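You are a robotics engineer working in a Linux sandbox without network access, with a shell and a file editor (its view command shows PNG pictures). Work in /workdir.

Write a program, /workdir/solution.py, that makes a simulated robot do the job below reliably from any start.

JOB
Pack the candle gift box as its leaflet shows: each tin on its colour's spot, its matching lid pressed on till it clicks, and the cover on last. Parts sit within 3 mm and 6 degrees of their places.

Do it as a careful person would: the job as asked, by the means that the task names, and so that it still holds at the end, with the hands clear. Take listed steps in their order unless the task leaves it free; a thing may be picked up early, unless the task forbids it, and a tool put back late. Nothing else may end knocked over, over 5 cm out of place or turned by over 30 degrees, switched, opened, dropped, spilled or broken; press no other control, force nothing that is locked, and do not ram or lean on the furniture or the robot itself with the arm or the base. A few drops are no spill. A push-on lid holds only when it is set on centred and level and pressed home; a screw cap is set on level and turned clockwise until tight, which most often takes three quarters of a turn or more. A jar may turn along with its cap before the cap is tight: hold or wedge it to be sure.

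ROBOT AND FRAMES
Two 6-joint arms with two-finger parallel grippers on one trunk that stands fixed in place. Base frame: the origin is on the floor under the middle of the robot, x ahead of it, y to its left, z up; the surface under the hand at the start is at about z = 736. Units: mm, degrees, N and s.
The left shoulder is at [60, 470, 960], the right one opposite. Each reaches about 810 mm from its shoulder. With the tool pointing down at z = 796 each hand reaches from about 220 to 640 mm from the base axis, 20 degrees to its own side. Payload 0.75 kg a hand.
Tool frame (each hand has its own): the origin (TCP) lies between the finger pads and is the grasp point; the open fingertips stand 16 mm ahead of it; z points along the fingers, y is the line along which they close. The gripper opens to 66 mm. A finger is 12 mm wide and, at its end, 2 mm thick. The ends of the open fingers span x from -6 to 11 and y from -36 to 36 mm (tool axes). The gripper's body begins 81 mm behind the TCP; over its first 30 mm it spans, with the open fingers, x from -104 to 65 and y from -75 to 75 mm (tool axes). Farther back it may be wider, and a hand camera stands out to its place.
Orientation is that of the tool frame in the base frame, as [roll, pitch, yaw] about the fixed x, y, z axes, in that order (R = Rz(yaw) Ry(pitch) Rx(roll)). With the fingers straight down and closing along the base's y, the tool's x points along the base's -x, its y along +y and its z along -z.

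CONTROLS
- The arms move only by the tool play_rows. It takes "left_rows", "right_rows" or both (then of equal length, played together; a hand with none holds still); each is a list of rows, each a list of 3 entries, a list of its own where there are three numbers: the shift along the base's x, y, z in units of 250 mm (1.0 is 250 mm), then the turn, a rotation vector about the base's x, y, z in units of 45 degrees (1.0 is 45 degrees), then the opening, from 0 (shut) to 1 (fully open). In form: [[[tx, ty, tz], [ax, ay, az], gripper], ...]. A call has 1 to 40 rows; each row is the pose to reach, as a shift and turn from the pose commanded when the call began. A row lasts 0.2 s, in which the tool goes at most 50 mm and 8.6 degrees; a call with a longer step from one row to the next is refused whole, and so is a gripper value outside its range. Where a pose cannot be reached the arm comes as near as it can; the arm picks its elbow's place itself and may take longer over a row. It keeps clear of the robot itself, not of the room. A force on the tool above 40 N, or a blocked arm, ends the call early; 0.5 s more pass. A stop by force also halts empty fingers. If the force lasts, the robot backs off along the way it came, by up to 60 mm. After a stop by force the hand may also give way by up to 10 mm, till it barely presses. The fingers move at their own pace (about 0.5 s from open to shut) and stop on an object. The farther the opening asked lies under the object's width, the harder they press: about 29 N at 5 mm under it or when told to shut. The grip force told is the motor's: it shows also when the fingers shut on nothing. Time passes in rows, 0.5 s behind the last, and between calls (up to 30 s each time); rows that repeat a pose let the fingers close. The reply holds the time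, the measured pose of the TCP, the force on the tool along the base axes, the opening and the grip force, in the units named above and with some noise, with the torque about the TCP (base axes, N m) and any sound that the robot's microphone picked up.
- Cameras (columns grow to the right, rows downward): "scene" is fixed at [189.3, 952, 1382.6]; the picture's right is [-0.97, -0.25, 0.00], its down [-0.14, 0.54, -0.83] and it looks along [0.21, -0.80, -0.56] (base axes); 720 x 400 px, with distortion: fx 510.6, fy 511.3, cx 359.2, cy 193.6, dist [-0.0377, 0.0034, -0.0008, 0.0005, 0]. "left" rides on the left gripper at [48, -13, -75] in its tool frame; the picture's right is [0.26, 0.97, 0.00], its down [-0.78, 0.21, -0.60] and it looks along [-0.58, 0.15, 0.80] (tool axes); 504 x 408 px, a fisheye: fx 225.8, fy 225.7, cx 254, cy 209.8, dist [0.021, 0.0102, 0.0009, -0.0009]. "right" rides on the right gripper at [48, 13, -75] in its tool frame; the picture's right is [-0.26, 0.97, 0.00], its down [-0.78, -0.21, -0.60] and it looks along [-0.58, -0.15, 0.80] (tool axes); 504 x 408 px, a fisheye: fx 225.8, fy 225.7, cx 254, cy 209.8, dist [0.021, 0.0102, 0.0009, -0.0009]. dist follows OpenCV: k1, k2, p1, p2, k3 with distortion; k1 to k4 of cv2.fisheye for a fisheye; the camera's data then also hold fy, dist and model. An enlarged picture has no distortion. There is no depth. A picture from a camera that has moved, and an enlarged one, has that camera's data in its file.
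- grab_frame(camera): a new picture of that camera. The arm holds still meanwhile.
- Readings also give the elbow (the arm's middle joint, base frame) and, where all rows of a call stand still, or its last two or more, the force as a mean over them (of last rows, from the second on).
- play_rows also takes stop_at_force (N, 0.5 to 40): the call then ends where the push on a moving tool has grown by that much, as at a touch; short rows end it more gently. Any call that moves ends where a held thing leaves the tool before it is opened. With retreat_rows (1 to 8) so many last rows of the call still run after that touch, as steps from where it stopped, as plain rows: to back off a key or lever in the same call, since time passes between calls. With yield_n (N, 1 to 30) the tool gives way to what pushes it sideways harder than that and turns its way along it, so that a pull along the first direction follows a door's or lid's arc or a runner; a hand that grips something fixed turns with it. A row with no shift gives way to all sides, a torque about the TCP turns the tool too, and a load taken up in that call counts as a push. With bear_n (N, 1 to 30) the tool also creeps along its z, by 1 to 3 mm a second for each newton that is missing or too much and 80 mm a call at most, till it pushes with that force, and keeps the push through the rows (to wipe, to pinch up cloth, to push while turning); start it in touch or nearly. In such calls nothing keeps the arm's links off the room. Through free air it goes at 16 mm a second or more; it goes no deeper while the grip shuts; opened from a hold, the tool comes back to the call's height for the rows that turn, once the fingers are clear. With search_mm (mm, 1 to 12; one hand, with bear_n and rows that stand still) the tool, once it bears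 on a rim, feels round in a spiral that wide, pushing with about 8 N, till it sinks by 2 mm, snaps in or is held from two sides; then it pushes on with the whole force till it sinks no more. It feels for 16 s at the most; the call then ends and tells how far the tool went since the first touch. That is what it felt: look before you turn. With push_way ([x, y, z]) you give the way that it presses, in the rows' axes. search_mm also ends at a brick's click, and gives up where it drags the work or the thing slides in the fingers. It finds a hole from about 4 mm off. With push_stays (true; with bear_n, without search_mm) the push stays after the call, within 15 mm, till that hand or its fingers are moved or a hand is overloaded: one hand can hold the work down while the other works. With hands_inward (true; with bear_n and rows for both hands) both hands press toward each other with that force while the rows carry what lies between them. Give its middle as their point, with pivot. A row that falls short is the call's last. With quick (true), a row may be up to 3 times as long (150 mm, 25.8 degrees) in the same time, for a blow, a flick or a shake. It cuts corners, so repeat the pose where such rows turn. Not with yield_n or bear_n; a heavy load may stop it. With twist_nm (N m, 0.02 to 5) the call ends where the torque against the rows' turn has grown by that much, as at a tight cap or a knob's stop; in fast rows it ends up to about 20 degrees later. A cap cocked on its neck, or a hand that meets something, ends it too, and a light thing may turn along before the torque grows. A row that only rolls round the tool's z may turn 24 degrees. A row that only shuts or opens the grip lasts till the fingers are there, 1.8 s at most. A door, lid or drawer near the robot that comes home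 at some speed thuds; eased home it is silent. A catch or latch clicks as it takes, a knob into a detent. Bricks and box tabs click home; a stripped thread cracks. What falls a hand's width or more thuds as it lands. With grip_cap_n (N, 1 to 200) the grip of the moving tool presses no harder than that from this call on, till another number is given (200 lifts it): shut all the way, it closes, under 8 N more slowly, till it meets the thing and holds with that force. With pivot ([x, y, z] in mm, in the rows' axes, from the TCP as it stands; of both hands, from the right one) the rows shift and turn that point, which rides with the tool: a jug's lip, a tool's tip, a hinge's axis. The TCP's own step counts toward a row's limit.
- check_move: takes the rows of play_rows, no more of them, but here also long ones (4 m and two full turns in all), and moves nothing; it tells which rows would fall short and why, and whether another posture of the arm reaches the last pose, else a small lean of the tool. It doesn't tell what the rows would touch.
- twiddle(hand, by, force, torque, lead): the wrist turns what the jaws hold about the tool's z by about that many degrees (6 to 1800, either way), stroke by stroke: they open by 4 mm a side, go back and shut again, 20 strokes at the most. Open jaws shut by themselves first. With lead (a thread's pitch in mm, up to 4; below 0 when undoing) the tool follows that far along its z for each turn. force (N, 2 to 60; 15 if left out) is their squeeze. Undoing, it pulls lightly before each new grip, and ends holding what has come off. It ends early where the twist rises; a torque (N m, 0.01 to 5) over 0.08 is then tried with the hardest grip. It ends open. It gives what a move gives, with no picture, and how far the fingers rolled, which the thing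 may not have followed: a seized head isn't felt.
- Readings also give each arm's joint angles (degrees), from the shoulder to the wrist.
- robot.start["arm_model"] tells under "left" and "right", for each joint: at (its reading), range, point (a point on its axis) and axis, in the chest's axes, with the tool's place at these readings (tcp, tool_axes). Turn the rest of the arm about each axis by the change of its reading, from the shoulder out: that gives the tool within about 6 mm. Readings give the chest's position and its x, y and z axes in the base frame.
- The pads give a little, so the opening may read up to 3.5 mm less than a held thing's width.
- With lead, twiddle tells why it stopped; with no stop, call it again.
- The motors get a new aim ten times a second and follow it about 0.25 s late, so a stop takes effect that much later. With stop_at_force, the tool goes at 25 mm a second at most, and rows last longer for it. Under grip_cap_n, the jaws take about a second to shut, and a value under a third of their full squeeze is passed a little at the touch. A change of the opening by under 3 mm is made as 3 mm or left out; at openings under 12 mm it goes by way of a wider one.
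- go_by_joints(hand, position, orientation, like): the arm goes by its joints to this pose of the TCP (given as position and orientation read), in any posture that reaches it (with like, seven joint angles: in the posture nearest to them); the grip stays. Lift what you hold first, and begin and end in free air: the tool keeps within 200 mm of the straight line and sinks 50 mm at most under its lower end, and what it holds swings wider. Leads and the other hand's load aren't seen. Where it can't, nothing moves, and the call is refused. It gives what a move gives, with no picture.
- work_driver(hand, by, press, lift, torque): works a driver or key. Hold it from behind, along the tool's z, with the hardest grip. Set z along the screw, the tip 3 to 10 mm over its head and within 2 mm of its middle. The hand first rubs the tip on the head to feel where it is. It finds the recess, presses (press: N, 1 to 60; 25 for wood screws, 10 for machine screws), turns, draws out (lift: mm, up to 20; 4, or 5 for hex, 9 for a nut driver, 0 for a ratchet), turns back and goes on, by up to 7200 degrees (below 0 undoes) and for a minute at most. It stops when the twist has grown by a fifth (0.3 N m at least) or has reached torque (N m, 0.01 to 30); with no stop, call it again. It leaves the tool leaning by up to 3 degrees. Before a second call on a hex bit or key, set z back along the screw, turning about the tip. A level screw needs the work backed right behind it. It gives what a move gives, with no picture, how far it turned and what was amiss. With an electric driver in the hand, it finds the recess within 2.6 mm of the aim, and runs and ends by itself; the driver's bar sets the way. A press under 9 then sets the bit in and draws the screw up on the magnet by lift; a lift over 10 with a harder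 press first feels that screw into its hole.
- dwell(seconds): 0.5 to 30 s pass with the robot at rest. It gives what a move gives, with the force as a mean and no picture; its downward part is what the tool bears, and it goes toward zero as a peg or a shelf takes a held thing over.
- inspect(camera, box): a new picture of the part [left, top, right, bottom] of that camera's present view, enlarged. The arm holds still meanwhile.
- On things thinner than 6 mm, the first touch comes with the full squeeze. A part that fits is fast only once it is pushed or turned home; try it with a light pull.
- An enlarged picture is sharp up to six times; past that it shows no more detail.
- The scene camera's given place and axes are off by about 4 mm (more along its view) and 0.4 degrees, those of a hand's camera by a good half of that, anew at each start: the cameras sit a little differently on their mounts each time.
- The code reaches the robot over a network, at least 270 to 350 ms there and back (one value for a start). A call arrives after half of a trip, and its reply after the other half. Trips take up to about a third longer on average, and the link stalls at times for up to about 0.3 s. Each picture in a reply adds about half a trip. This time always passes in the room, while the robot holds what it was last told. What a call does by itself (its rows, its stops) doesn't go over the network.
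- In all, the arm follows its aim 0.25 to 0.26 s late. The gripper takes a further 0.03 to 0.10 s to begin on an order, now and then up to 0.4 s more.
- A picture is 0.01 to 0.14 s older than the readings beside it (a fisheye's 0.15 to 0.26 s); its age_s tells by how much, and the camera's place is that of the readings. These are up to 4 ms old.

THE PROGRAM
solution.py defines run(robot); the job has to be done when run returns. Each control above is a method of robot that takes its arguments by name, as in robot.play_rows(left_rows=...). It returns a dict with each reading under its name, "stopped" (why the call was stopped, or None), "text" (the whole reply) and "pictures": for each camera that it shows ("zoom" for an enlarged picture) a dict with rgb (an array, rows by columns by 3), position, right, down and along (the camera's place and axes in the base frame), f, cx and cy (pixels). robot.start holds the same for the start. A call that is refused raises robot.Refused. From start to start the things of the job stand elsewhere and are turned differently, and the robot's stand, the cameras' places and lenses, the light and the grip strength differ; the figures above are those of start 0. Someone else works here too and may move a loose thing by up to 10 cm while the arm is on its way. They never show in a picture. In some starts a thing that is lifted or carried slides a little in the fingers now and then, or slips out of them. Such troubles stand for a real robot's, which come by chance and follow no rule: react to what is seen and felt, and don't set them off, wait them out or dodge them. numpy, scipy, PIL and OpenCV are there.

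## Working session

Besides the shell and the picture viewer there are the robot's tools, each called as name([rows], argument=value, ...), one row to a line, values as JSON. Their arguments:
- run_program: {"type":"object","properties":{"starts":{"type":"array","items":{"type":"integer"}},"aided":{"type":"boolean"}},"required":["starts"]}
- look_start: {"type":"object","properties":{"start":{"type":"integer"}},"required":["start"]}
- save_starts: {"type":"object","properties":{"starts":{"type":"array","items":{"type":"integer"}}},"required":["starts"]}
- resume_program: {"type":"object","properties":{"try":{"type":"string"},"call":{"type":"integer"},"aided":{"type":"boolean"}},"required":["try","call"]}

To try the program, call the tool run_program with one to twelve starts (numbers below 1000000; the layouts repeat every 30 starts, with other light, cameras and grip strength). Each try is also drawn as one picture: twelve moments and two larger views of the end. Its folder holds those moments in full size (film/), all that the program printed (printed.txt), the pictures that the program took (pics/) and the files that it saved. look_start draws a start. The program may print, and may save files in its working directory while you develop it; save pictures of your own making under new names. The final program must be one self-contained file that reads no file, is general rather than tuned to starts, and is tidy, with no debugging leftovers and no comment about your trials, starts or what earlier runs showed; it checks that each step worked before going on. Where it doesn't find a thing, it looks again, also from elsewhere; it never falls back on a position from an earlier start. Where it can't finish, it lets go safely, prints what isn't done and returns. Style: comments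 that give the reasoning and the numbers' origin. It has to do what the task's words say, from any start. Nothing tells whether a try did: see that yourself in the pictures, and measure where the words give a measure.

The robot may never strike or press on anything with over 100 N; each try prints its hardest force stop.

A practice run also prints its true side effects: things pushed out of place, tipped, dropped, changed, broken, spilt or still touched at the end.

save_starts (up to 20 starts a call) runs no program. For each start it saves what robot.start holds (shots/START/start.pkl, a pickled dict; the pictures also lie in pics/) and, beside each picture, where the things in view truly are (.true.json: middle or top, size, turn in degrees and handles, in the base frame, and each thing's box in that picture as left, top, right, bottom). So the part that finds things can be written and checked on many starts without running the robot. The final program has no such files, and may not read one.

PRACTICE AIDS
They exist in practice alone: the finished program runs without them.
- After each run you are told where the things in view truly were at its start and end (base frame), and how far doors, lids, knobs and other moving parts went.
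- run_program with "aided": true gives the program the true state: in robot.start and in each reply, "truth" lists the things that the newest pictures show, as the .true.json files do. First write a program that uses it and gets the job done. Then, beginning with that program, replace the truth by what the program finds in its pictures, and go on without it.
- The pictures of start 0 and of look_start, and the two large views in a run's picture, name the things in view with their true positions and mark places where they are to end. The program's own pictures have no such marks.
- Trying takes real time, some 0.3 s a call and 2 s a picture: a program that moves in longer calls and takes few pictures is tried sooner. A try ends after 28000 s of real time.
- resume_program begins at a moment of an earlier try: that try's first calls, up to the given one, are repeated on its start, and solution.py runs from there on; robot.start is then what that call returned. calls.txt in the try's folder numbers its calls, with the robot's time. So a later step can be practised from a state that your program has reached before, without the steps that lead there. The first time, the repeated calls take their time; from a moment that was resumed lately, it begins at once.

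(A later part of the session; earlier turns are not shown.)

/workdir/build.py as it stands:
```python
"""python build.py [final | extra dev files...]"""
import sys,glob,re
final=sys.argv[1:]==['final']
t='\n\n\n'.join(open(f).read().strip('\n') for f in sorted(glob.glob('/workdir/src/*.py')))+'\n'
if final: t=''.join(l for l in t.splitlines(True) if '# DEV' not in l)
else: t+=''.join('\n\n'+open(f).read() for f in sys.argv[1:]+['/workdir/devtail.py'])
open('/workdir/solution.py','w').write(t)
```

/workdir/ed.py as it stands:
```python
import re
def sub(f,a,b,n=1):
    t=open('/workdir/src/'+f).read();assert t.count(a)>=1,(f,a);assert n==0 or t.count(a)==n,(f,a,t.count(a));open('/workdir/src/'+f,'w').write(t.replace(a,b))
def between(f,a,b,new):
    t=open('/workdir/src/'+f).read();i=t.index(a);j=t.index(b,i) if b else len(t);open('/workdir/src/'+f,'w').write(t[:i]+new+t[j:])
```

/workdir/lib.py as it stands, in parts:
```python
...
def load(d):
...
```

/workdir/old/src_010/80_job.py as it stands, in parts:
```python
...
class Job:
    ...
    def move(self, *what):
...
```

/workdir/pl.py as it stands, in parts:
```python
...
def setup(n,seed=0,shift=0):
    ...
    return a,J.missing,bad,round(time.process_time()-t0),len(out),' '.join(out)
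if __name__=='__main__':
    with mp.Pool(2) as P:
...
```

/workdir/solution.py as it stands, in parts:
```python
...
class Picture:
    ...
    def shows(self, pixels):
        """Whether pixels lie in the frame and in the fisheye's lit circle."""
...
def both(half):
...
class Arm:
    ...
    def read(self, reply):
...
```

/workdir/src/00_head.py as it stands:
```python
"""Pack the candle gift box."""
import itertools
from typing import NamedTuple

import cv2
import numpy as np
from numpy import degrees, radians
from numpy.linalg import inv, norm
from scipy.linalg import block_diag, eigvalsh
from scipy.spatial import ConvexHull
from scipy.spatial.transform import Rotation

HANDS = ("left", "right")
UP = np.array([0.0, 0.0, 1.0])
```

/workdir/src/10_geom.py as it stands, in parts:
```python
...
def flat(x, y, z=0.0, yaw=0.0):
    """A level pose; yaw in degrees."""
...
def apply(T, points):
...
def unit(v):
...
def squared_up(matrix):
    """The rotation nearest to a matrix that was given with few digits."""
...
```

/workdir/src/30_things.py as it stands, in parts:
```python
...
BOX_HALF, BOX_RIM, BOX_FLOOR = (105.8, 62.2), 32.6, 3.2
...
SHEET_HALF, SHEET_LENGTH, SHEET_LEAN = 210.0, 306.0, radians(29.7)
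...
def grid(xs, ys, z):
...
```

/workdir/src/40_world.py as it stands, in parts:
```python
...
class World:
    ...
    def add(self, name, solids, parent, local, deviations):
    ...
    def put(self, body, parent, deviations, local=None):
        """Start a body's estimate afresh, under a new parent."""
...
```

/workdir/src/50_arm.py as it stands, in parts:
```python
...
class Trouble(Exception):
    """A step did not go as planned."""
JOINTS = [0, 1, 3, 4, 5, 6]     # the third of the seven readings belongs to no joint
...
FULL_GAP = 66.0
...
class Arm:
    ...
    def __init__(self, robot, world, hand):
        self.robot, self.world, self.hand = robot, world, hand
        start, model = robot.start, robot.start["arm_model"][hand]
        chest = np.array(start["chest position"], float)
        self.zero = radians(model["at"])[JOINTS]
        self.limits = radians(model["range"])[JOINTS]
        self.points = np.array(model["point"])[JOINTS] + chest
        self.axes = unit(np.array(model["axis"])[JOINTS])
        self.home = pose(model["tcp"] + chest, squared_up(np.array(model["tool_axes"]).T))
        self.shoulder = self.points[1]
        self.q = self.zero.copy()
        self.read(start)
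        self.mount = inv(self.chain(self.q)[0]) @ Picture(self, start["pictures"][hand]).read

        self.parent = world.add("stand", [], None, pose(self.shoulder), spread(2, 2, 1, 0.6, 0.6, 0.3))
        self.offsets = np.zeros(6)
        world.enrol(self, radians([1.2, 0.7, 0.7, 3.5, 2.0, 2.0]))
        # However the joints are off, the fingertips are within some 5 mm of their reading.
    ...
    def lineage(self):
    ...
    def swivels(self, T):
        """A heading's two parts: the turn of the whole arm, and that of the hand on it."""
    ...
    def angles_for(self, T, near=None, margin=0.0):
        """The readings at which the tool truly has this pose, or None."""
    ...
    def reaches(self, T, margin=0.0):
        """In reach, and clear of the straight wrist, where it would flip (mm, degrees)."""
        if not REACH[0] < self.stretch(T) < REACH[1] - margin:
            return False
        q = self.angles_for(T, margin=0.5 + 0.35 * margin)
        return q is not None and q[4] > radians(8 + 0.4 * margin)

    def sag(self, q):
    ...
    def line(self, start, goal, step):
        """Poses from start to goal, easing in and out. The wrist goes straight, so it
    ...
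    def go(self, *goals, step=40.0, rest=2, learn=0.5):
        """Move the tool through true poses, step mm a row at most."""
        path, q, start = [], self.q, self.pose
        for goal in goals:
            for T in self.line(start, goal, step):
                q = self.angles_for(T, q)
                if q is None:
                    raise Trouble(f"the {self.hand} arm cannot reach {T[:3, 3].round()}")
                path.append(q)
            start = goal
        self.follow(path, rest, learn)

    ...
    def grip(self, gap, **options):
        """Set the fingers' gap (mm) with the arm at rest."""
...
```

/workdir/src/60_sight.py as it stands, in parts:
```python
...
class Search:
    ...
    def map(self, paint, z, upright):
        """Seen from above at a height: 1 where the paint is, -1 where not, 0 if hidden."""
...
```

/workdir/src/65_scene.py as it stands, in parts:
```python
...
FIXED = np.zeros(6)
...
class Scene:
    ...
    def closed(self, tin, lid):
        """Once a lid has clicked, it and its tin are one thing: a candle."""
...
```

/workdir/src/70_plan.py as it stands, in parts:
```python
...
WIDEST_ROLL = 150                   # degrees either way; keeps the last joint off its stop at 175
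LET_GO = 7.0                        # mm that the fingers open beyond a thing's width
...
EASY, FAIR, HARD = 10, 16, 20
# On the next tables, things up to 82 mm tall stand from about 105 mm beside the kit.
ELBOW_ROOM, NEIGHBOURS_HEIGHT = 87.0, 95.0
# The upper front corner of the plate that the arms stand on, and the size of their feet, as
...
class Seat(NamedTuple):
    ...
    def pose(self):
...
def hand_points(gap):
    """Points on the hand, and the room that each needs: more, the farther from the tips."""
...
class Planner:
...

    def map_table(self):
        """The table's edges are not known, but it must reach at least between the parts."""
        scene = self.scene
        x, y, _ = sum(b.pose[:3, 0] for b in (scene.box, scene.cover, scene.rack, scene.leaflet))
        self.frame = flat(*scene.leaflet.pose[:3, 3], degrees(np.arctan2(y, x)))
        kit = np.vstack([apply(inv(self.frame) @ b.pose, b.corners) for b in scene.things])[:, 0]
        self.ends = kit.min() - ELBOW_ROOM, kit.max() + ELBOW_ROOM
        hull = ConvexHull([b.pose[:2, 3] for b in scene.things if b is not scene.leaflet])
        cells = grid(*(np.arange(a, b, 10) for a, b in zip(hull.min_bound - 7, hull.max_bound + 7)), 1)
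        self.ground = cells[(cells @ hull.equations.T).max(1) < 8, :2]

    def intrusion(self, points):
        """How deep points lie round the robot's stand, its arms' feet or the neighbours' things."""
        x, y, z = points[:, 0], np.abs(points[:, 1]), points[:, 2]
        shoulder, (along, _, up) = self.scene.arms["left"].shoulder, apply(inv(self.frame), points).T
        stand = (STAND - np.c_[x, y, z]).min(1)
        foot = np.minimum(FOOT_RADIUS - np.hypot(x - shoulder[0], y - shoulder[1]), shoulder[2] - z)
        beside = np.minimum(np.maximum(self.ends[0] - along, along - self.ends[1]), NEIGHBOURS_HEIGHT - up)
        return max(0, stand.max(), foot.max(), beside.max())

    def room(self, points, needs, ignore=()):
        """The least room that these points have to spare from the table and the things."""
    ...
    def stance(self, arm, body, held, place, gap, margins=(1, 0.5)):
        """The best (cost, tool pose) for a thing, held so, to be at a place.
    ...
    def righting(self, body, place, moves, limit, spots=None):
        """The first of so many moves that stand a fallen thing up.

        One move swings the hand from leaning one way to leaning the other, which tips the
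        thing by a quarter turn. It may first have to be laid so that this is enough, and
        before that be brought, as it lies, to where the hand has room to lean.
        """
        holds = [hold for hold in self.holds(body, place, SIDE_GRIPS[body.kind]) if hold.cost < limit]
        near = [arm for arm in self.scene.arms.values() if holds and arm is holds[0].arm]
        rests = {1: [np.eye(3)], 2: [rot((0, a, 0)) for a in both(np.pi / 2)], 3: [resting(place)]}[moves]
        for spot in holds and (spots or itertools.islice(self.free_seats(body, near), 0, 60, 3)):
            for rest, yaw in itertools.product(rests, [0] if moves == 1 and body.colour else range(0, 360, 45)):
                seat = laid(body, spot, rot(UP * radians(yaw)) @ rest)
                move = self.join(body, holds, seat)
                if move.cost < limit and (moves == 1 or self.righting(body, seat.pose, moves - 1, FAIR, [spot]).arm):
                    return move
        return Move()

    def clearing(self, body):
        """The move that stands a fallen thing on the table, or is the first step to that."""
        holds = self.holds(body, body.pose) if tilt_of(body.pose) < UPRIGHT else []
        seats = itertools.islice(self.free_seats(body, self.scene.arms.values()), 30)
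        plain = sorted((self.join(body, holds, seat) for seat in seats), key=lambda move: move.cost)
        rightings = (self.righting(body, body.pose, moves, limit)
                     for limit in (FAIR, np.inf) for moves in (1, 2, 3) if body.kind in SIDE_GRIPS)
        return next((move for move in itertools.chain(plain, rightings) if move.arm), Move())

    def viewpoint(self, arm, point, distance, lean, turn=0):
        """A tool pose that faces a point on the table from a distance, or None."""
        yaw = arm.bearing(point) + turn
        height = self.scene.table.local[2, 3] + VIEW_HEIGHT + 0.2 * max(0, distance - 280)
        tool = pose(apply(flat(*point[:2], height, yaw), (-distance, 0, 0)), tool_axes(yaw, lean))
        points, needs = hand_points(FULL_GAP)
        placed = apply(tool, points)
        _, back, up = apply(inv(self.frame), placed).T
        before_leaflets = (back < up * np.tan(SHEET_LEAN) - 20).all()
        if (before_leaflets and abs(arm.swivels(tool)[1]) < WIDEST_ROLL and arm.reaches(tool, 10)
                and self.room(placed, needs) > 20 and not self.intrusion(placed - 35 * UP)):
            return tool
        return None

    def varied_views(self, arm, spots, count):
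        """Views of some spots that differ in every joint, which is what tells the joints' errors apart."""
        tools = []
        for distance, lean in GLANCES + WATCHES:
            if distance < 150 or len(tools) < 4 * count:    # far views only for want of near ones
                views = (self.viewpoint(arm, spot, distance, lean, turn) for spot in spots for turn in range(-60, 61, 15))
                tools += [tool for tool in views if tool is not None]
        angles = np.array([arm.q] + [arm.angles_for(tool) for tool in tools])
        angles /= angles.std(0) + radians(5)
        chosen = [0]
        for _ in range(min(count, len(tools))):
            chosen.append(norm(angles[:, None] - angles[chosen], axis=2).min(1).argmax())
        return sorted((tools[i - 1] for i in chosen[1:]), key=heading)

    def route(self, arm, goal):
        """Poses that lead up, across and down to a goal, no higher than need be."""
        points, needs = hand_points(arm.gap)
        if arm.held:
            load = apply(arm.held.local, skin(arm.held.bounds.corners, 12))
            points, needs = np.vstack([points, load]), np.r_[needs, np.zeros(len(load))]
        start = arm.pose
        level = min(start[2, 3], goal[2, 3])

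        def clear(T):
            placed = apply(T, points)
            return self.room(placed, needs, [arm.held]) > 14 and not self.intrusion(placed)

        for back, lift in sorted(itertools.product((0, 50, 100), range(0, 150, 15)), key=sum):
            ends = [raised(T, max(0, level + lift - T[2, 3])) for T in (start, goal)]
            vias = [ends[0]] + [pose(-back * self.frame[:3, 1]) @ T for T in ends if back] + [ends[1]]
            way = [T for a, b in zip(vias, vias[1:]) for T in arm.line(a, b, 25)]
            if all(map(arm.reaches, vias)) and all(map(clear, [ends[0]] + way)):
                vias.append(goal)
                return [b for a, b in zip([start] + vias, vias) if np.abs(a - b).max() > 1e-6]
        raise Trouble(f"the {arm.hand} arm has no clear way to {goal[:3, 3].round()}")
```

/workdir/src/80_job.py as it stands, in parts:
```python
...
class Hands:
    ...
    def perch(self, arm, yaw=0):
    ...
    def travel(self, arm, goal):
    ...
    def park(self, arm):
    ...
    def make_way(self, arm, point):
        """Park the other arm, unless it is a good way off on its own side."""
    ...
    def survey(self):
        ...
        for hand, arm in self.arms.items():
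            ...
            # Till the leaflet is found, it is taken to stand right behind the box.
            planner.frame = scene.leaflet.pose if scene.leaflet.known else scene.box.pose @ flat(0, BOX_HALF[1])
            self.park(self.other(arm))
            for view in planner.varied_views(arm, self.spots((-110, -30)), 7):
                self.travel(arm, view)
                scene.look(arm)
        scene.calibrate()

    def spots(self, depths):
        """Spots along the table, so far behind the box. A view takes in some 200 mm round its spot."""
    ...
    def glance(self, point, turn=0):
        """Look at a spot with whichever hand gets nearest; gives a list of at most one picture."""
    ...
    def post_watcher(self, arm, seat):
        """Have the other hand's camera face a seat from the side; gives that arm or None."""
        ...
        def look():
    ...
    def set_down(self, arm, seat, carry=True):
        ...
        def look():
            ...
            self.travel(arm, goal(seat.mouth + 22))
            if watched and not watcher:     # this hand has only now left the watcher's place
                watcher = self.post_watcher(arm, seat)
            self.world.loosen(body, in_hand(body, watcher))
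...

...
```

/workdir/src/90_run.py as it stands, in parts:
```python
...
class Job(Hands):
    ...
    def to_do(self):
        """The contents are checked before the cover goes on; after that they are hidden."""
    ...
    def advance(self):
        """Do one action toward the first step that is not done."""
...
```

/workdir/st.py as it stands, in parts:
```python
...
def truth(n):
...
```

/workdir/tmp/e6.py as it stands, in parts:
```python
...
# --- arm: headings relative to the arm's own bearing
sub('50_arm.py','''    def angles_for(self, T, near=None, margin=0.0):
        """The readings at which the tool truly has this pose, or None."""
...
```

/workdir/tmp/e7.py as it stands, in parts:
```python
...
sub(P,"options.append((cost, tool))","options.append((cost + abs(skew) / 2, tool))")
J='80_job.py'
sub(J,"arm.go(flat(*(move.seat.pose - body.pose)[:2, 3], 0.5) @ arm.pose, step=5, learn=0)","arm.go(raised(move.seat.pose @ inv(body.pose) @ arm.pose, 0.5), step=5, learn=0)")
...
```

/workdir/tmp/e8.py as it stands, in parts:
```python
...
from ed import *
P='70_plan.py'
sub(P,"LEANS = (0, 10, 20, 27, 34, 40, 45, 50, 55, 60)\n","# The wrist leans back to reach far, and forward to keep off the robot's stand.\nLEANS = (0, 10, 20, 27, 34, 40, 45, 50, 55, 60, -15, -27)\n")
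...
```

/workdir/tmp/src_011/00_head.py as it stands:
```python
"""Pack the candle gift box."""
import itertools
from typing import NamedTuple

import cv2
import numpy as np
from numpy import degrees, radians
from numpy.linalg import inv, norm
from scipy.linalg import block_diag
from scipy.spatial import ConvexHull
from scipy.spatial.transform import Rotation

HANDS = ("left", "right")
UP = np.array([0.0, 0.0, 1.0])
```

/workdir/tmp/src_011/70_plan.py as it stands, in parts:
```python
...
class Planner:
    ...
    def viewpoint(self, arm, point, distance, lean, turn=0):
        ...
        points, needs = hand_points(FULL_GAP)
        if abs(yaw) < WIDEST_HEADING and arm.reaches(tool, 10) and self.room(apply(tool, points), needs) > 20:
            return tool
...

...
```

```bash
cd /workdir && python - <<'E'
from lib import *
from st import truth
for n in (100,70,0):
    s=pickle.load(open(f'shots/{n}/start.pkl','rb'));print(n,s['chest position'],s['chest axes'],s['left_joint angles'])
seen={}
for n in list(range(20))+[100,109,70,72]:
    t=truth(n);z=t['teal gift box']['foot_top_z'][0]
    for k,x in t.items():
        if 'foot_top_z' in x: seen[k]=max(seen.get(k,0),round(x['foot_top_z'][1]-z))
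L=pickle.load(open('runs/031_start100/log.pkl','rb'))
for d in glob.glob('runs/029_*/log.pkl')+['runs/031_start100/log.pkl']:
  M=pickle.load(open(d,'rb'));z=[t for t in M[0][2]['truth'] if t['name']=='teal gift box'][0]['foot_top_z'][0]
  for n,k,r in M[:60]:
    for x in (isinstance(r,dict) and r.get('truth') or []):
        if 'foot_top_z' in x: seen[x['name']]=max(seen.get(x['name'],0),round(x['foot_top_z'][1]-z))
print({k:v for k,v in seen.items() if v>58})
for i,(n,k,r) in enumerate(L):
    if n=='play_rows' and i>25: print(i,r['left_position'],r['left_orientation'],r['left_joint angles'],r['left_ft_force'])
    if i in(0,28,32,34,36,38): print([(t['name'],t['centre']) for t in r.get('truth',[]) if t['name'] in('candle rack','red candle','teal gift box')])
E
```

```text
100 [-7.2, 48.7, 958.6] [[1.0, 0.0004, 0.0079], [0.0001, 0.9985, -0.0545], [-0.0079, 0.0545, 0.9985]] [-0.3, -51.6, 0.0, 157.7, 0.1, 63.1, -0.3]
70 [0.1, 0.1, 960.1] [[1.0, 0.0, 0.0], [0.0, 1.0, 0.0], [0.0, 0.0, 1.0]] [66.0, 47.2, 0.0, 36.9, 0.0, 97.5, 65.6]
0 [0.1, 0.0, 960.1] [[1.0, 0.0, 0.0], [0.0, 1.0, 0.0], [0.0, 0.0, 1.0]] [42.8, 16.9, 0.0, 84.1, 0.0, 80.2, 42.5]
{'long divider': 87}
[('teal gift box', [517.0, -217.0, 758.0])]
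26 [300.6, 472.1, 939.7] [179.9, 10.2, -179.2] [-0.4, -24.2, 0.0, 138.2, -0.1, 55.9, 0.4] [-2.0, 0.1, -0.5]
27 [523.2, 73.4, 834.7] [-178.0, 51.2, 80.7] [26.3, 54.7, 0.0, 59.8, 57.0, 64.1, -100.1] [-5.7, 3.6, 1.1]
[('teal gift box', [517.0, -217.0, 758.0])]
29 [291.8, -168.1, 865.6] [179.1, 50.8, 90.7] [64.9, 47.7, 0.0, 67.1, 48.0, 24.4, -61.4] [-2.3, 5.3, 1.1]
31 [482.5, 161.1, 869.6] [-176.9, 52.4, 125.4] [27.1, 24.0, 0.0, 112.9, 100.5, 24.8, -119.6] [3.7, -2.9, -2.4]
[('teal gift box', [517.0, -217.0, 758.0])]
33 [407.1, -0.6, 861.3] [-179.4, 52.8, 126.6] [53.4, 31.0, 0.0, 101.8, 174.5, 5.6, -174.6] [-2.2, 4.0, 0.6]
[('teal gift box', [517.0, -217.0, 758.0])]
35 [602.5, 226.6, 873.9] [177.7, 53.5, 131.4] [16.6, 33.1, 0.0, 95.3, 85.6, 23.1, -105.2] [-1.1, 0.2, 13.3]
[('teal gift box', [517.0, -217.0, 758.0])]
37 [485.0, 85.8, 853.6] [-177.3, 63.0, 139.2] [41.4, 32.4, 0.0, 109.8, 174.9, 25.2, -175.2] [1.4, -0.6, -2.7]
[('teal gift box', [517.0, -217.0, 758.0])]
```

```bash
cd /workdir && python - <<'E'
import glob,json,pickle
seen={}
for f in glob.glob('shots/*/pics/*.true.json'):
    x=json.load(open(f));x=x['things'] if isinstance(x,dict) else x
    for t in x:
        if 'tin' not in t['name']: seen[t['name']]=(t.get('size'),t.get('foot_top_z'),f.split('/')[1])
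print(seen)
L=pickle.load(open('runs/031_start100/log.pkl','rb'))
print([r.get('chest position') for n,k,r in L if isinstance(r,dict)][::6])
import numpy as np
print([(d,pickle.load(open(d,'rb'))['chest position']) for d in glob.glob('shots/*/start.pkl') if abs(np.array(pickle.load(open(d,'rb'))['chest position'])-(0,0,960)).max()>1])
import cv2
a=cv2.imread('shots/17/pics/000_scene.png');cv2.imwrite('tmp/v.png',cv2.resize(a[100:400,0:420],None,fx=2.2,fy=2.2,interpolation=cv2.INTER_CUBIC))
E
```

```text
{'teal gift box': ([212.0, 125.0, 33.0], [737.0, 770.0], '153'), 'long divider': ([177.0, 3.0, 28.0], [742.0, 770.0], '153'), 'short divider': ([117.0, 3.0, 28.0], [742.0, 770.0], '153'), 'long matchbox': ([110.0, 20.0, 42.0], [737.0, 779.0], '153'), 'teal box cover': ([221.0, 134.0, 57.0], [737.0, 794.0], '153')}
[[-7.2, 48.7, 958.6], None, [-7.9, 51.1, 958.3], [-7.9, 51.1, 958.3], [-7.9, 51.1, 958.3], None, None]
[('shots/100/start.pkl', [-7.2, 48.7, 958.6])]
```

View /workdir/tmp/v.png

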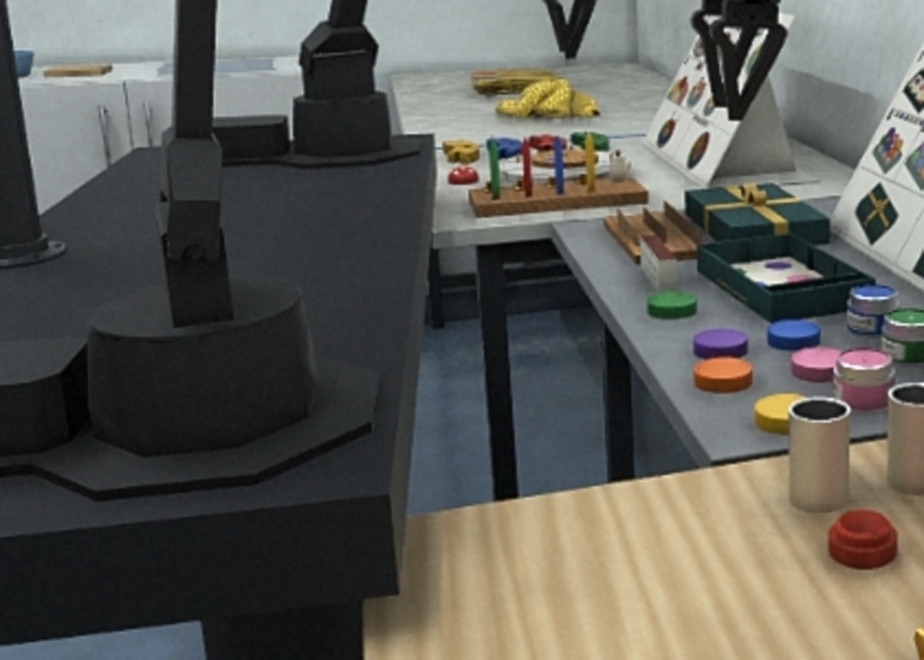

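```bash
cd /workdir && python - <<'E'
import json,pickle,numpy as np,cv2
from st import truth
s=pickle.load(open('shots/137/start.pkl','rb'));p=s['pictures']['scene'];z=truth(137)['teal gift box']['foot_top_z'][0]
R=np.array([p['right'],p['down'],p['along']]);K=np.array([[p['f'],0,p['cx']],[0,p['fy'],p['cy']],[0,0,1]])
def pr(P): return cv2.projectPoints((np.array(P,float)-p['position'])@R.T,np.zeros(3),np.zeros(3),K,np.array(p['dist']))[0].reshape(-1,2)
u=pr([(x,y,z+h) for x,y in((307,456),(399,464)) for h in (0,60,80,100,120)]);c=u.mean(0).astype(int);x0,y0=max(0,c[0]-70),max(0,c[1]-50)
im=cv2.resize(p['rgb'][y0:y0+100,x0:x0+140,::-1],None,fx=6,fy=6,interpolation=cv2.INTER_CUBIC)
for q in u: cv2.circle(im,tuple(((q-(x0,y0)+.5)*6).astype(int)),3,(255,0,255),-1)
cv2.imwrite('tmp/v.png',im)
E
```

```text
(no output)
```

View /workdir/tmp/v.png

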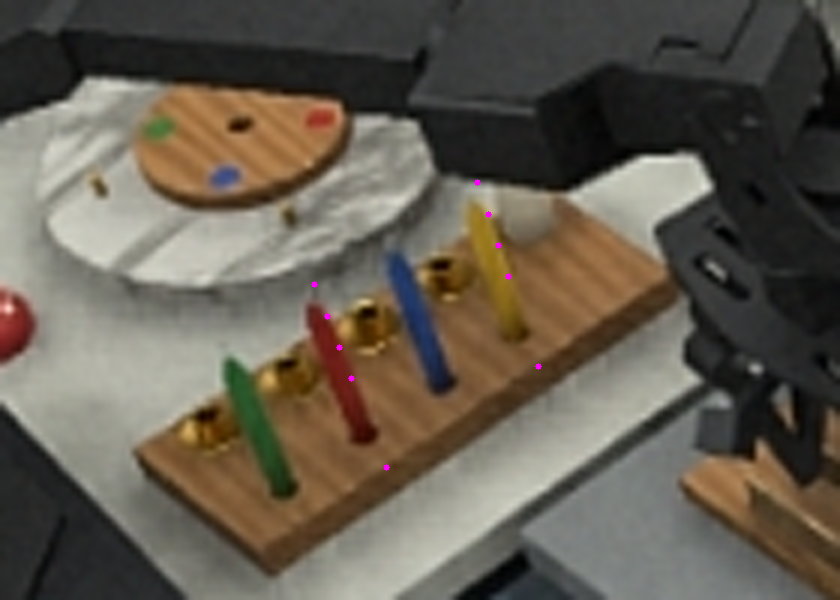

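```bash
cd /workdir && python - <<'E'
import glob,pickle,numpy as np
for d in sorted(glob.glob('runs/029_*/log.pkl')+glob.glob('runs/031_*/log.pkl')):
    L=pickle.load(open(d,'rb'));Q=np.array([(i,*r[h+'_joint angles']) for i,(n,k,r) in enumerate(L) if n=='play_rows' and isinstance(r,dict) for h in('left','right')])
    s=Q[:,0]<34
    print(d,'survey',abs(Q[s,5]).max(),Q[s,6].min(),'later',abs(Q[~s,5]).max(),Q[~s,6].min(),'short',sum('out of reach' in r['text'] for n,k,r in L[1:] if isinstance(r,dict)))
E
cat > tmp/e10.py <<'E'
import sys;sys.path.insert(0,'/workdir')
from ed import *
P='70_plan.py'
sub('50_arm.py','''        chest = np.array(start["chest position"], float)
''','''        chest = pose(start["chest position"], squared_up(np.array(start["chest axes"]).T))
''')
sub('50_arm.py','''        self.points = np.array(model["point"])[JOINTS] + chest
        self.axes = unit(np.array(model["axis"])[JOINTS])
        self.home = pose(model["tcp"] + chest, squared_up(np.array(model["tool_axes"]).T))
''','''        self.points = apply(chest, np.array(model["point"])[JOINTS])
        self.axes = unit(np.array(model["axis"])[JOINTS]) @ chest[:3, :3].T
        self.home = chest @ pose(model["tcp"], squared_up(np.array(model["tool_axes"]).T))
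''')
sub('50_arm.py','''        return q is not None and q[4] > radians(8 + 0.4 * margin)
''','''        return q is not None and q[4] > radians(8 + 0.4 * margin) and abs(q[3]) < radians(115 - margin)
''')
sub(P,"things up to 82 mm tall","things up to 115 mm tall")
sub(P,"ELBOW_ROOM, NEIGHBOURS_HEIGHT = 87.0, 95.0","ELBOW_ROOM, NEIGHBOURS_HEIGHT = 87.0, 132.0")
between(P,"    def map_table(self):","    def intrusion(",'''    def mark_ends(self, frame):
        """Whatever lies beyond the things found so far is taken for the neighbours'."""
        kit = np.vstack([apply(inv(frame) @ b.pose, b.corners) for b in self.scene.things if b.known])[:, 0]
        self.frame, self.ends = frame, (kit.min() - ELBOW_ROOM, kit.max() + ELBOW_ROOM)

    def map_table(self):
        """The table's edges are not known, but it must reach at least between the parts."""
        scene = self.scene
        x, y, _ = sum(b.pose[:3, 0] for b in (scene.box, scene.cover, scene.rack, scene.leaflet))
        self.mark_ends(flat(*scene.leaflet.pose[:3, 3], degrees(np.arctan2(y, x))))
        hull = ConvexHull([b.pose[:2, 3] for b in scene.things if b is not scene.leaflet])
        cells = grid(*(np.arange(a, b, 10) for a, b in zip(hull.min_bound - 7, hull.max_bound + 7)), 1)
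        self.ground = cells[(cells @ hull.equations.T).max(1) < 8, :2]

''')
between(P,"        points, needs = hand_points(FULL_GAP)\n        placed = apply(tool, points)\n        _, back","    def varied_views",'''        points, needs = hand_points(FULL_GAP)
        for tool in (raised(tool, lift) for lift in (0, 25, 50, 75)):
            placed = apply(tool, points)
            _, back, up = apply(inv(self.frame), placed).T
            before_leaflets = (back < up * np.tan(SHEET_LEAN) - 20).all()
            if (before_leaflets and abs(arm.swivels(tool)[1]) < WIDEST_ROLL and not self.intrusion(placed - 20 * UP)
                    and arm.reaches(tool, 20) and self.room(placed, needs) > 20):
                return tool
        return None

''')
sub(P,"range(0, 150, 15)), key=sum)","range(0, 250, 15)), key=sum)")
sub(P,"if all(map(arm.reaches, vias)) and all(map(clear, [ends[0]] + way)):","if all(map(clear, [ends[0]] + way)) and all(map(arm.reaches, [ends[0]] + way)):")
J='80_job.py'
sub(J,"planner.frame = scene.leaflet.pose if scene.leaflet.known else scene.box.pose @ flat(0, BOX_HALF[1])","planner.mark_ends(scene.leaflet.pose if scene.leaflet.known else scene.box.pose @ flat(0, BOX_HALF[1]))")
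sub(J,'''                self.travel(arm, view)
                scene.look(arm)
''','''                with contextlib.suppress(Trouble):  # one view more or less does not matter
                    self.travel(arm, view)
                    scene.look(arm)
''')
sub('00_head.py',"import itertools\n","import contextlib\nimport itertools\n")
E
python tmp/e10.py;  time timeout 550 python pl.py '[(n,0,0) for n in (70,72,121,109)+tuple(range(20))]'
```

```text
runs/029_start109/log.pkl survey 58.7 13.9 later 41.5 26.0 short 0
runs/029_start121/log.pkl survey 37.6 20.2 later 105.0 12.9 short 0
runs/029_start137/log.pkl survey 46.8 21.6 later 62.8 11.8 short 0
runs/029_start63/log.pkl survey 48.0 15.1 later 77.1 13.1 short 0
runs/029_start70/log.pkl survey 43.2 14.1 later 50.5 13.6 short 14
runs/029_start72/log.pkl survey 55.5 17.5 later 115.1 13.2 short 0
runs/031_start100/log.pkl survey 174.5 5.6 later 174.9 23.1 short 1
runs/031_start130/log.pkl survey 43.3 24.2 later 124.2 13.5 short 0
runs/031_start70/log.pkl survey 42.6 15.0 later 80.0 13.0 short 0
    long divider intr 0 cost 17 head -93
    yellow tin intr 0 cost 21 head 30
    yellow tin intr 0 cost 14 head 30
    cover intr 0 cost 18 head 34
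    pink lid intr 0 cost 16 head 30
    matchbox intr 0 cost 15 head -68
    cover intr 0 cost 15 head -92
    yellow tin intr 0 cost 14 head 15
    second short divider intr 1 cost 5 head -93
real	4m13.989s
user	8m16.451s
sys	0m0.191s
```

```bash
cd /workdir && cat pl2.py | head -30; cat > pl3.py <<'E'
"""offline: routes, watchers and survey views"""
from pl import *
def one(a):
    DEV['save']=True;J=setup(*a);out=[];bad=[];P=J.planner;W=set();lifts=[]
    def go(arm):
        def f(*goals,**k):
            q,start=arm.q,arm.pose
            for goal in goals:
                for T in arm.line(start,goal,40):
                    q=arm.angles_for(T,q)
                    if q is None: raise Trouble('cannot reach')
                start=goal
            lifts.append(max(g[2,3] for g in goals)-max(arm.pose[2,3],goals[-1][2,3]));arm.q=q
        return f
    for arm in J.arms.values(): arm.go=go(arm)
    J.scene.look=lambda a:None;J.contents_in_order=lambda:[J.glance(J.scene.box.pose[:3,3],t) or bad.append('noglance') for t in(25,-25)]
    nv=[]
    for arm in J.arms.values():
        V=P.varied_views(arm,J.spots((-110,-30)),7);nv.append(len(V))
        for v in V:
            try: J.travel(arm,v)
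            except Trouble as e: bad.append('survey '+str(e))
        J.park(arm)
    def take(body,move):
        arm=move.arm;T=P.stance(arm,body,move.held,body.pose,move.grip.gap)[1];J.make_way(arm,T[:3,3]);J.travel(arm,raised(T,45));arm.go(T)
        if body is not J.scene.box: J.world.put(body,arm.tool,FIXED,move.held);arm.held=body;arm.gap=move.grip.width
    def set_down(arm,seat,carry=True):
        b=arm.held;T=P.stance(arm,b,b.local,seat.pose,arm.gap+LET_GO,(1,.5,.1))[1];arm.go(raised(arm.pose,25))
        watched=J.scene.box in seat.parent.lineage() and b.kind!='tin';w=watched and J.post_watcher(arm,seat)
        if not w: J.make_way(arm,seat.pose[:3,3])
        J.travel(arm,raised(T,seat.mouth+22))
        if watched:
            w=w or J.post_watcher(arm,seat);W.add((round(norm((w.pose-seat.pose)[:2,3]),-1),round(w.pose[2,3]-J.scene.table.local[2,3],-1)) if w else b.name)
        arm.go(T);J.world.put(b,seat.parent,seat.play,seat.local);arm.held=None;arm.gap=66;arm.go(raised(T,28))
    def press(arm,lid): arm.clicked=True
    def slide(b,m): take(b,m);m.arm.go(m.seat.pose@inv(b.pose)@m.arm.pose);J.world.put(b,J.scene.table,FIXED,m.seat.local);m.arm.go(raised(m.arm.pose,40))
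    J.slide,J.take,J.set_down,J.press=slide,take,set_down,press
    for i in range(45):
        if not J.to_do(): break
        try: J.advance()
        except Trouble as e:
            b=J.current;bad.append(b.name+': '+str(e));J.world.put(b,J.seats[b].parent,FIXED,J.seats[b].local)
            for arm in J.arms.values(): arm.held=None;arm.q=arm.angles_for(J.perch(arm))
            if b.kind=='lid': J.scene.closed(b.parent,b)
    return a[0],nv,bad,W,round(max(lifts))
if __name__=='__main__':
    with mp.Pool(2) as P:
        for r in P.imap(one,eval(sys.argv[1])): print(*r,flush=True)
E
time timeout 570 python pl3.py '[(n,1,0) for n in (70,72,121,109)+tuple(range(20))]'
```

```text
"""righting plans for random fallen things"""
from pl import *
def fall(a):
    n,seed,kind,tilt=a;DEV['save']=True;J=setup(n,seed);S=J.scene;P=J.planner;rg=J.rg;out=[];dry(J,out)
    c=COLOURS[rg.integers(6)];b={'tin':S.tins[c],'lid':S.lids[c],'matchbox':S.matchbox}[kind]
    for o in list(J.seats):
        if o is b: break
        J.world.put(o,J.seats[o].parent,FIXED,J.seats[o].local)
        if o.kind=='lid': S.closed(o.parent,o)
    while 1:
        u=rg.random();p=u*b.pose[:2,3]+(1-u)*S.box.pose[:2,3]+rg.normal(size=2)*45
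        s=laid(b,Seat(S.table,flat(*p)),rot(UP*rg.random()*7)@rot((radians(tilt),0,0)))
        pts=apply(s.pose,np.vstack([b.corners,b.middle]));pts[:,2]=np.maximum(pts[:,2],S.table.local[2,3]+8)
        if P.room(pts,0,[b])>1 and S.box.bounds.distance(apply(inv(S.box.pose),pts)).min()>0: break
    J.world.put(b,S.table,FIXED,s.local);t0=time.process_time();st=[]
    for k in range(5):
        m=P.clearing(b)
        if not m.arm: break
        J.bring(b,m);st.append(f'{m.arm.hand[0]}{180-tilt_of(m.held):.0f}>{tilt_of(b.pose):.0f}c{m.cost:.0f}')
        if not J.is_askew(b): break
    return not J.is_askew(b),a[:2],p.round(),round(time.process_time()-t0),st
if __name__=='__main__':
    with mp.Pool(2) as Q: R=Q.map(fall,[(n%20,n,sys.argv[1],int(sys.argv[2])) for n in range(int(sys.argv[3]))],1)
    print(sys.argv[1:],'ok',sum(r[0] for r in R),'steps',np.bincount([len(r[4]) for r in R]),'tmax',max(r[3] for r in R),[' '.join(r[4]) for r in R[:8]],'fails',[r[1:] for r in R if not r[0]][:8])
70 [7, 7] [] {(250.0, 130.0), (310.0, 140.0), (370.0, 150.0), (450.0, 160.0)} 87
72 [7, 7] [] {(370.0, 220.0), (250.0, 210.0), (250.0, 280.0), (310.0, 210.0)} 72
121 [7, 7] [] {(370.0, 220.0), (310.0, 210.0), (450.0, 240.0), (250.0, 210.0), (250.0, 200.0)} 87
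109 [7, 7] [] {(640.0, 200.0), 'pink lid', 'second short divider', 'long divider', 'green lid', 'blue lid', 'purple lid'} 45
0 [7, 7] [] {(370.0, 220.0), (250.0, 160.0), (540.0, 260.0), (450.0, 240.0), (250.0, 130.0), (250.0, 200.0)} 42
1 [7, 7] [] {(370.0, 220.0), (250.0, 210.0), (450.0, 240.0), (250.0, 280.0)} 87
2 [7, 7] [] {(370.0, 220.0), (250.0, 210.0), (450.0, 240.0), (250.0, 280.0)} 72
3 [7, 7] [] {(370.0, 220.0), (250.0, 210.0), (250.0, 160.0), (450.0, 240.0)} 87
4 [7, 7] [] {(370.0, 220.0), (310.0, 210.0), (250.0, 150.0), (540.0, 260.0), (450.0, 240.0), (250.0, 210.0), (250.0, 280.0)} 207
5 [7, 7] [] {(370.0, 220.0), (250.0, 160.0), (540.0, 260.0), (450.0, 240.0), (250.0, 130.0), (250.0, 200.0)} 42
6 [7, 7] [] {(370.0, 220.0), (310.0, 210.0), (450.0, 190.0), (250.0, 160.0), (450.0, 240.0), (250.0, 130.0), (250.0, 210.0), (250.0, 200.0)} 102
7 [7, 7] [] {(370.0, 220.0), (250.0, 160.0), (450.0, 240.0), (250.0, 130.0), (250.0, 210.0), (250.0, 200.0)} 42
8 [7, 7] [] {(370.0, 220.0), (250.0, 150.0), (540.0, 260.0), (450.0, 240.0), (250.0, 210.0)} 57
9 [7, 7] [] {(370.0, 220.0), (310.0, 210.0), (450.0, 190.0), (250.0, 160.0), (540.0, 260.0), (450.0, 240.0), (250.0, 210.0)} 57
10 [7, 7] [] {(370.0, 220.0), (310.0, 210.0), (250.0, 160.0), (450.0, 240.0), (250.0, 130.0), (250.0, 210.0)} 42
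11 [7, 7] [] {(370.0, 220.0), (250.0, 160.0), (540.0, 260.0), (450.0, 240.0), (250.0, 130.0), (250.0, 200.0)} 42
12 [7, 7] [] {(370.0, 220.0), (250.0, 160.0), (310.0, 290.0), (450.0, 240.0), (250.0, 210.0), (250.0, 280.0)} 90
13 [7, 7] [] {(370.0, 220.0), (310.0, 210.0), (250.0, 160.0), (540.0, 260.0), (450.0, 240.0), (250.0, 130.0), (250.0, 210.0), (250.0, 200.0)} 42
14 [7, 7] [] {(370.0, 220.0), (250.0, 160.0), (540.0, 260.0), (450.0, 240.0), (250.0, 130.0), (250.0, 210.0), (250.0, 200.0)} 42
15 [7, 7] [] {(370.0, 220.0), (310.0, 210.0), (250.0, 160.0), (450.0, 240.0), (250.0, 210.0)} 102
16 [7, 7] [] {(370.0, 220.0), (310.0, 210.0), (250.0, 160.0), (450.0, 240.0), (250.0, 210.0), (250.0, 200.0)} 75
17 [7, 7] [] {(370.0, 220.0), (250.0, 210.0), (450.0, 240.0)} 46
18 [7, 7] [] {(370.0, 220.0), (250.0, 210.0), (250.0, 160.0), (450.0, 240.0)} 162
19 [7, 7] [] {(370.0, 220.0), (250.0, 160.0), (540.0, 260.0), (450.0, 240.0), (250.0, 130.0), (250.0, 200.0)} 42
real	5m56.862s
user	11m41.010s
sys	0m0.150s
```

```bash
cd /workdir && cat > tmp/e11.py <<'E'
import sys;sys.path.insert(0,'/workdir')
from ed import *
sub('70_plan.py',"arm.reaches(tool, 20) and","arm.reaches(tool, 10) and")
sub('80_job.py','''            if watched and not watcher:     # this hand has only now left the watcher's place
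''','''            if watched:     # this hand may only now have left the best place to watch from
''')
E
python tmp/e11.py; time (timeout 280 python pl2.py tin 90 30;  timeout 280 python pl2.py tin 180 20)
```

```text
real	9m20.023s
user	0m0.602s
sys	0m0.111s
```

```bash
cd /workdir && pkill -f pl2.py; sleep 1; cat > tmp/q2.py <<'E'
import sys;sys.path.insert(0,'/workdir')
from pl2 import *
if __name__=='__main__':
    with mp.Pool(2) as Q:
        for r in Q.imap_unordered(fall,[(n%20,n,sys.argv[1],int(sys.argv[2])) for n in range(int(sys.argv[3]))],1): print(*r,flush=True)
E
timeout 400 python tmp/q2.py tin 90 24 | grep -v intr; pkill -f q2.py
```

```text
True (1, 1) [ 543. -190.] 8 ['r90>90c1', 'r40>0c10']
True (0, 0) [602.  -1.] 11 ['r50>0c27']
True (3, 3) [ 430. -168.] 3 ['r55>0c12']
True (4, 4) [348.  84.] 3 ['l45>0c16']
True (2, 2) [ 464. -216.] 13 ['r90>90c0', 'r40>0c10']
True (5, 5) [596. -18.] 7 ['l90>90c8', 'l55>0c15']
True (6, 6) [ 512. -129.] 10 ['r90>90c3', 'r35>0c11']
True (7, 7) [ 555. -137.] 56 ['r80>90c6', 'l40>0c15']
True (9, 9) [492. -26.] 44 ['l90>90c4', 'l40>0c11']
True (10, 10) [342. 167.] 39 ['l90>90c0', 'l45>0c12']
True (11, 11) [602.   7.] 3 ['l90>90c16', 'l55>0c11']
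True (12, 12) [505.  29.] 3 ['r50>0c12']
False (13, 13) [ 717. -127.] 1 []
True (14, 14) [561.  19.] 15 ['l120>90c9', 'l55>0c13']
False (15, 15) [584.  59.] 3 []
True (16, 16) [490.  29.] 18 ['l90>90c1', 'l40>0c12']
True (17, 17) [ 590. -165.] 10 ['r90>90c1', 'r45>0c11']
True (8, 8) [ 540. -113.] 263 ['r55>0c101']
True (19, 19) [538.   1.] 10 ['l90>90c1', 'l50>0c12']
True (0, 20) [446. 102.] 10 ['l85>90c0', 'l55>0c15']
True (1, 21) [362.  13.] 13 ['l90>90c2', 'l45>0c11']
True (2, 22) [457. -66.] 2 ['l60>0c15']
True (3, 23) [537. -40.] 44 ['r90>90c4', 'r40>0c14']
```

```bash
cd /workdir && cat > tmp/e12.py <<'E'
import sys;sys.path.insert(0,'/workdir')
from ed import *
sub('70_plan.py',"for limit in (FAIR, np.inf) for","for limit in (FAIR, 2 * HARD) for")
sub('70_plan.py',"moves - 1, FAIR, [spot])","moves - 1, limit, [spot])")
sub('00_head.py','"""Pack the candle gift box."""\n','''"""Pack the candle gift box as its leaflet shows.

The leaflet's steps are: the long divider, the two short dividers, the six tins on their
spots, the six lids pressed on, the matchbox in the side pocket, and the cover.

The parts have about a millimetre of clearance, while the arms' readings are off by several
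millimetres and degrees. So the program keeps a model of the kit, and fits its edges to every
picture from the hand cameras. One Kalman filter estimates the parts' poses together with the
arms' errors, and a part is lined up with its seat by what the cameras show of both.

The job is a loop: look for whatever is missing, pick the first step that is not seen to be
done, plan a grip that suits both ends of the move, do it, and check it. A setback only leads
back to the top of that loop, so a part that was moved or dropped is found and taken again.

Units are mm, N and degrees, except that joint angles and twists are in radians.
Poses are 4 x 4 matrices, in the base frame unless they are called local.
"""
''')
E
python tmp/e12.py; python build.py final; awk 'length>120{print FILENAME":"FNR": "$0}' solution.py; python -m pyflakes solution.py 2>&1 | head; python - <<'E'
import ast,re,collections
t=open('/workdir/solution.py').read();T=ast.parse(t)
c=collections.Counter(re.findall(r'[A-Za-z_]\w*',t))
names=set()
for n in ast.walk(T):
    if isinstance(n,(ast.FunctionDef,ast.ClassDef)): names.add(n.name)
    if isinstance(n,ast.Name) and isinstance(n.ctx,ast.Store): names.add(n.id)
    if isinstance(n,ast.Attribute) and isinstance(n.ctx,ast.Store): names.add(n.attr)
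    if isinstance(n,ast.alias): names.add(n.asname or n.name)
print([n for n in names if c[n]<2])
for f in ast.walk(T):
    if isinstance(f,ast.FunctionDef):
        st={n.id for n in ast.walk(f) if isinstance(n,ast.Name) and isinstance(n.ctx,ast.Store)}|{a.arg for a in f.args.args};ld={n.id for n in ast.walk(f) if isinstance(n,ast.Name) and isinstance(n.ctx,ast.Load)}
        if st-ld-{'_','self'}: print(f.name,st-ld-{'_','self'})
print(re.findall(r'.*(?:note\(|truth|traceback|trial|start \d).*',t))
E
```

```text
solution.py:1821:                 views = (self.viewpoint(arm, spot, distance, lean, turn) for spot in spots for turn in range(-60, 61, 15))
python3.13: No module named pyflakes
[]
edges {'eye'}
[]
```

```bash
cd /workdir && python - <<'E'
from ed import *
sub('70_plan.py','''                views = (self.viewpoint(arm, spot, distance, lean, turn) for spot in spots for turn in range(-60, 61, 15))
''','''                views = (self.viewpoint(arm, spot, distance, lean, turn)
                         for spot in spots for turn in range(-60, 61, 15))
''')
E
python build.py; cp -r src old/src_032
```

```text
(no output)
```

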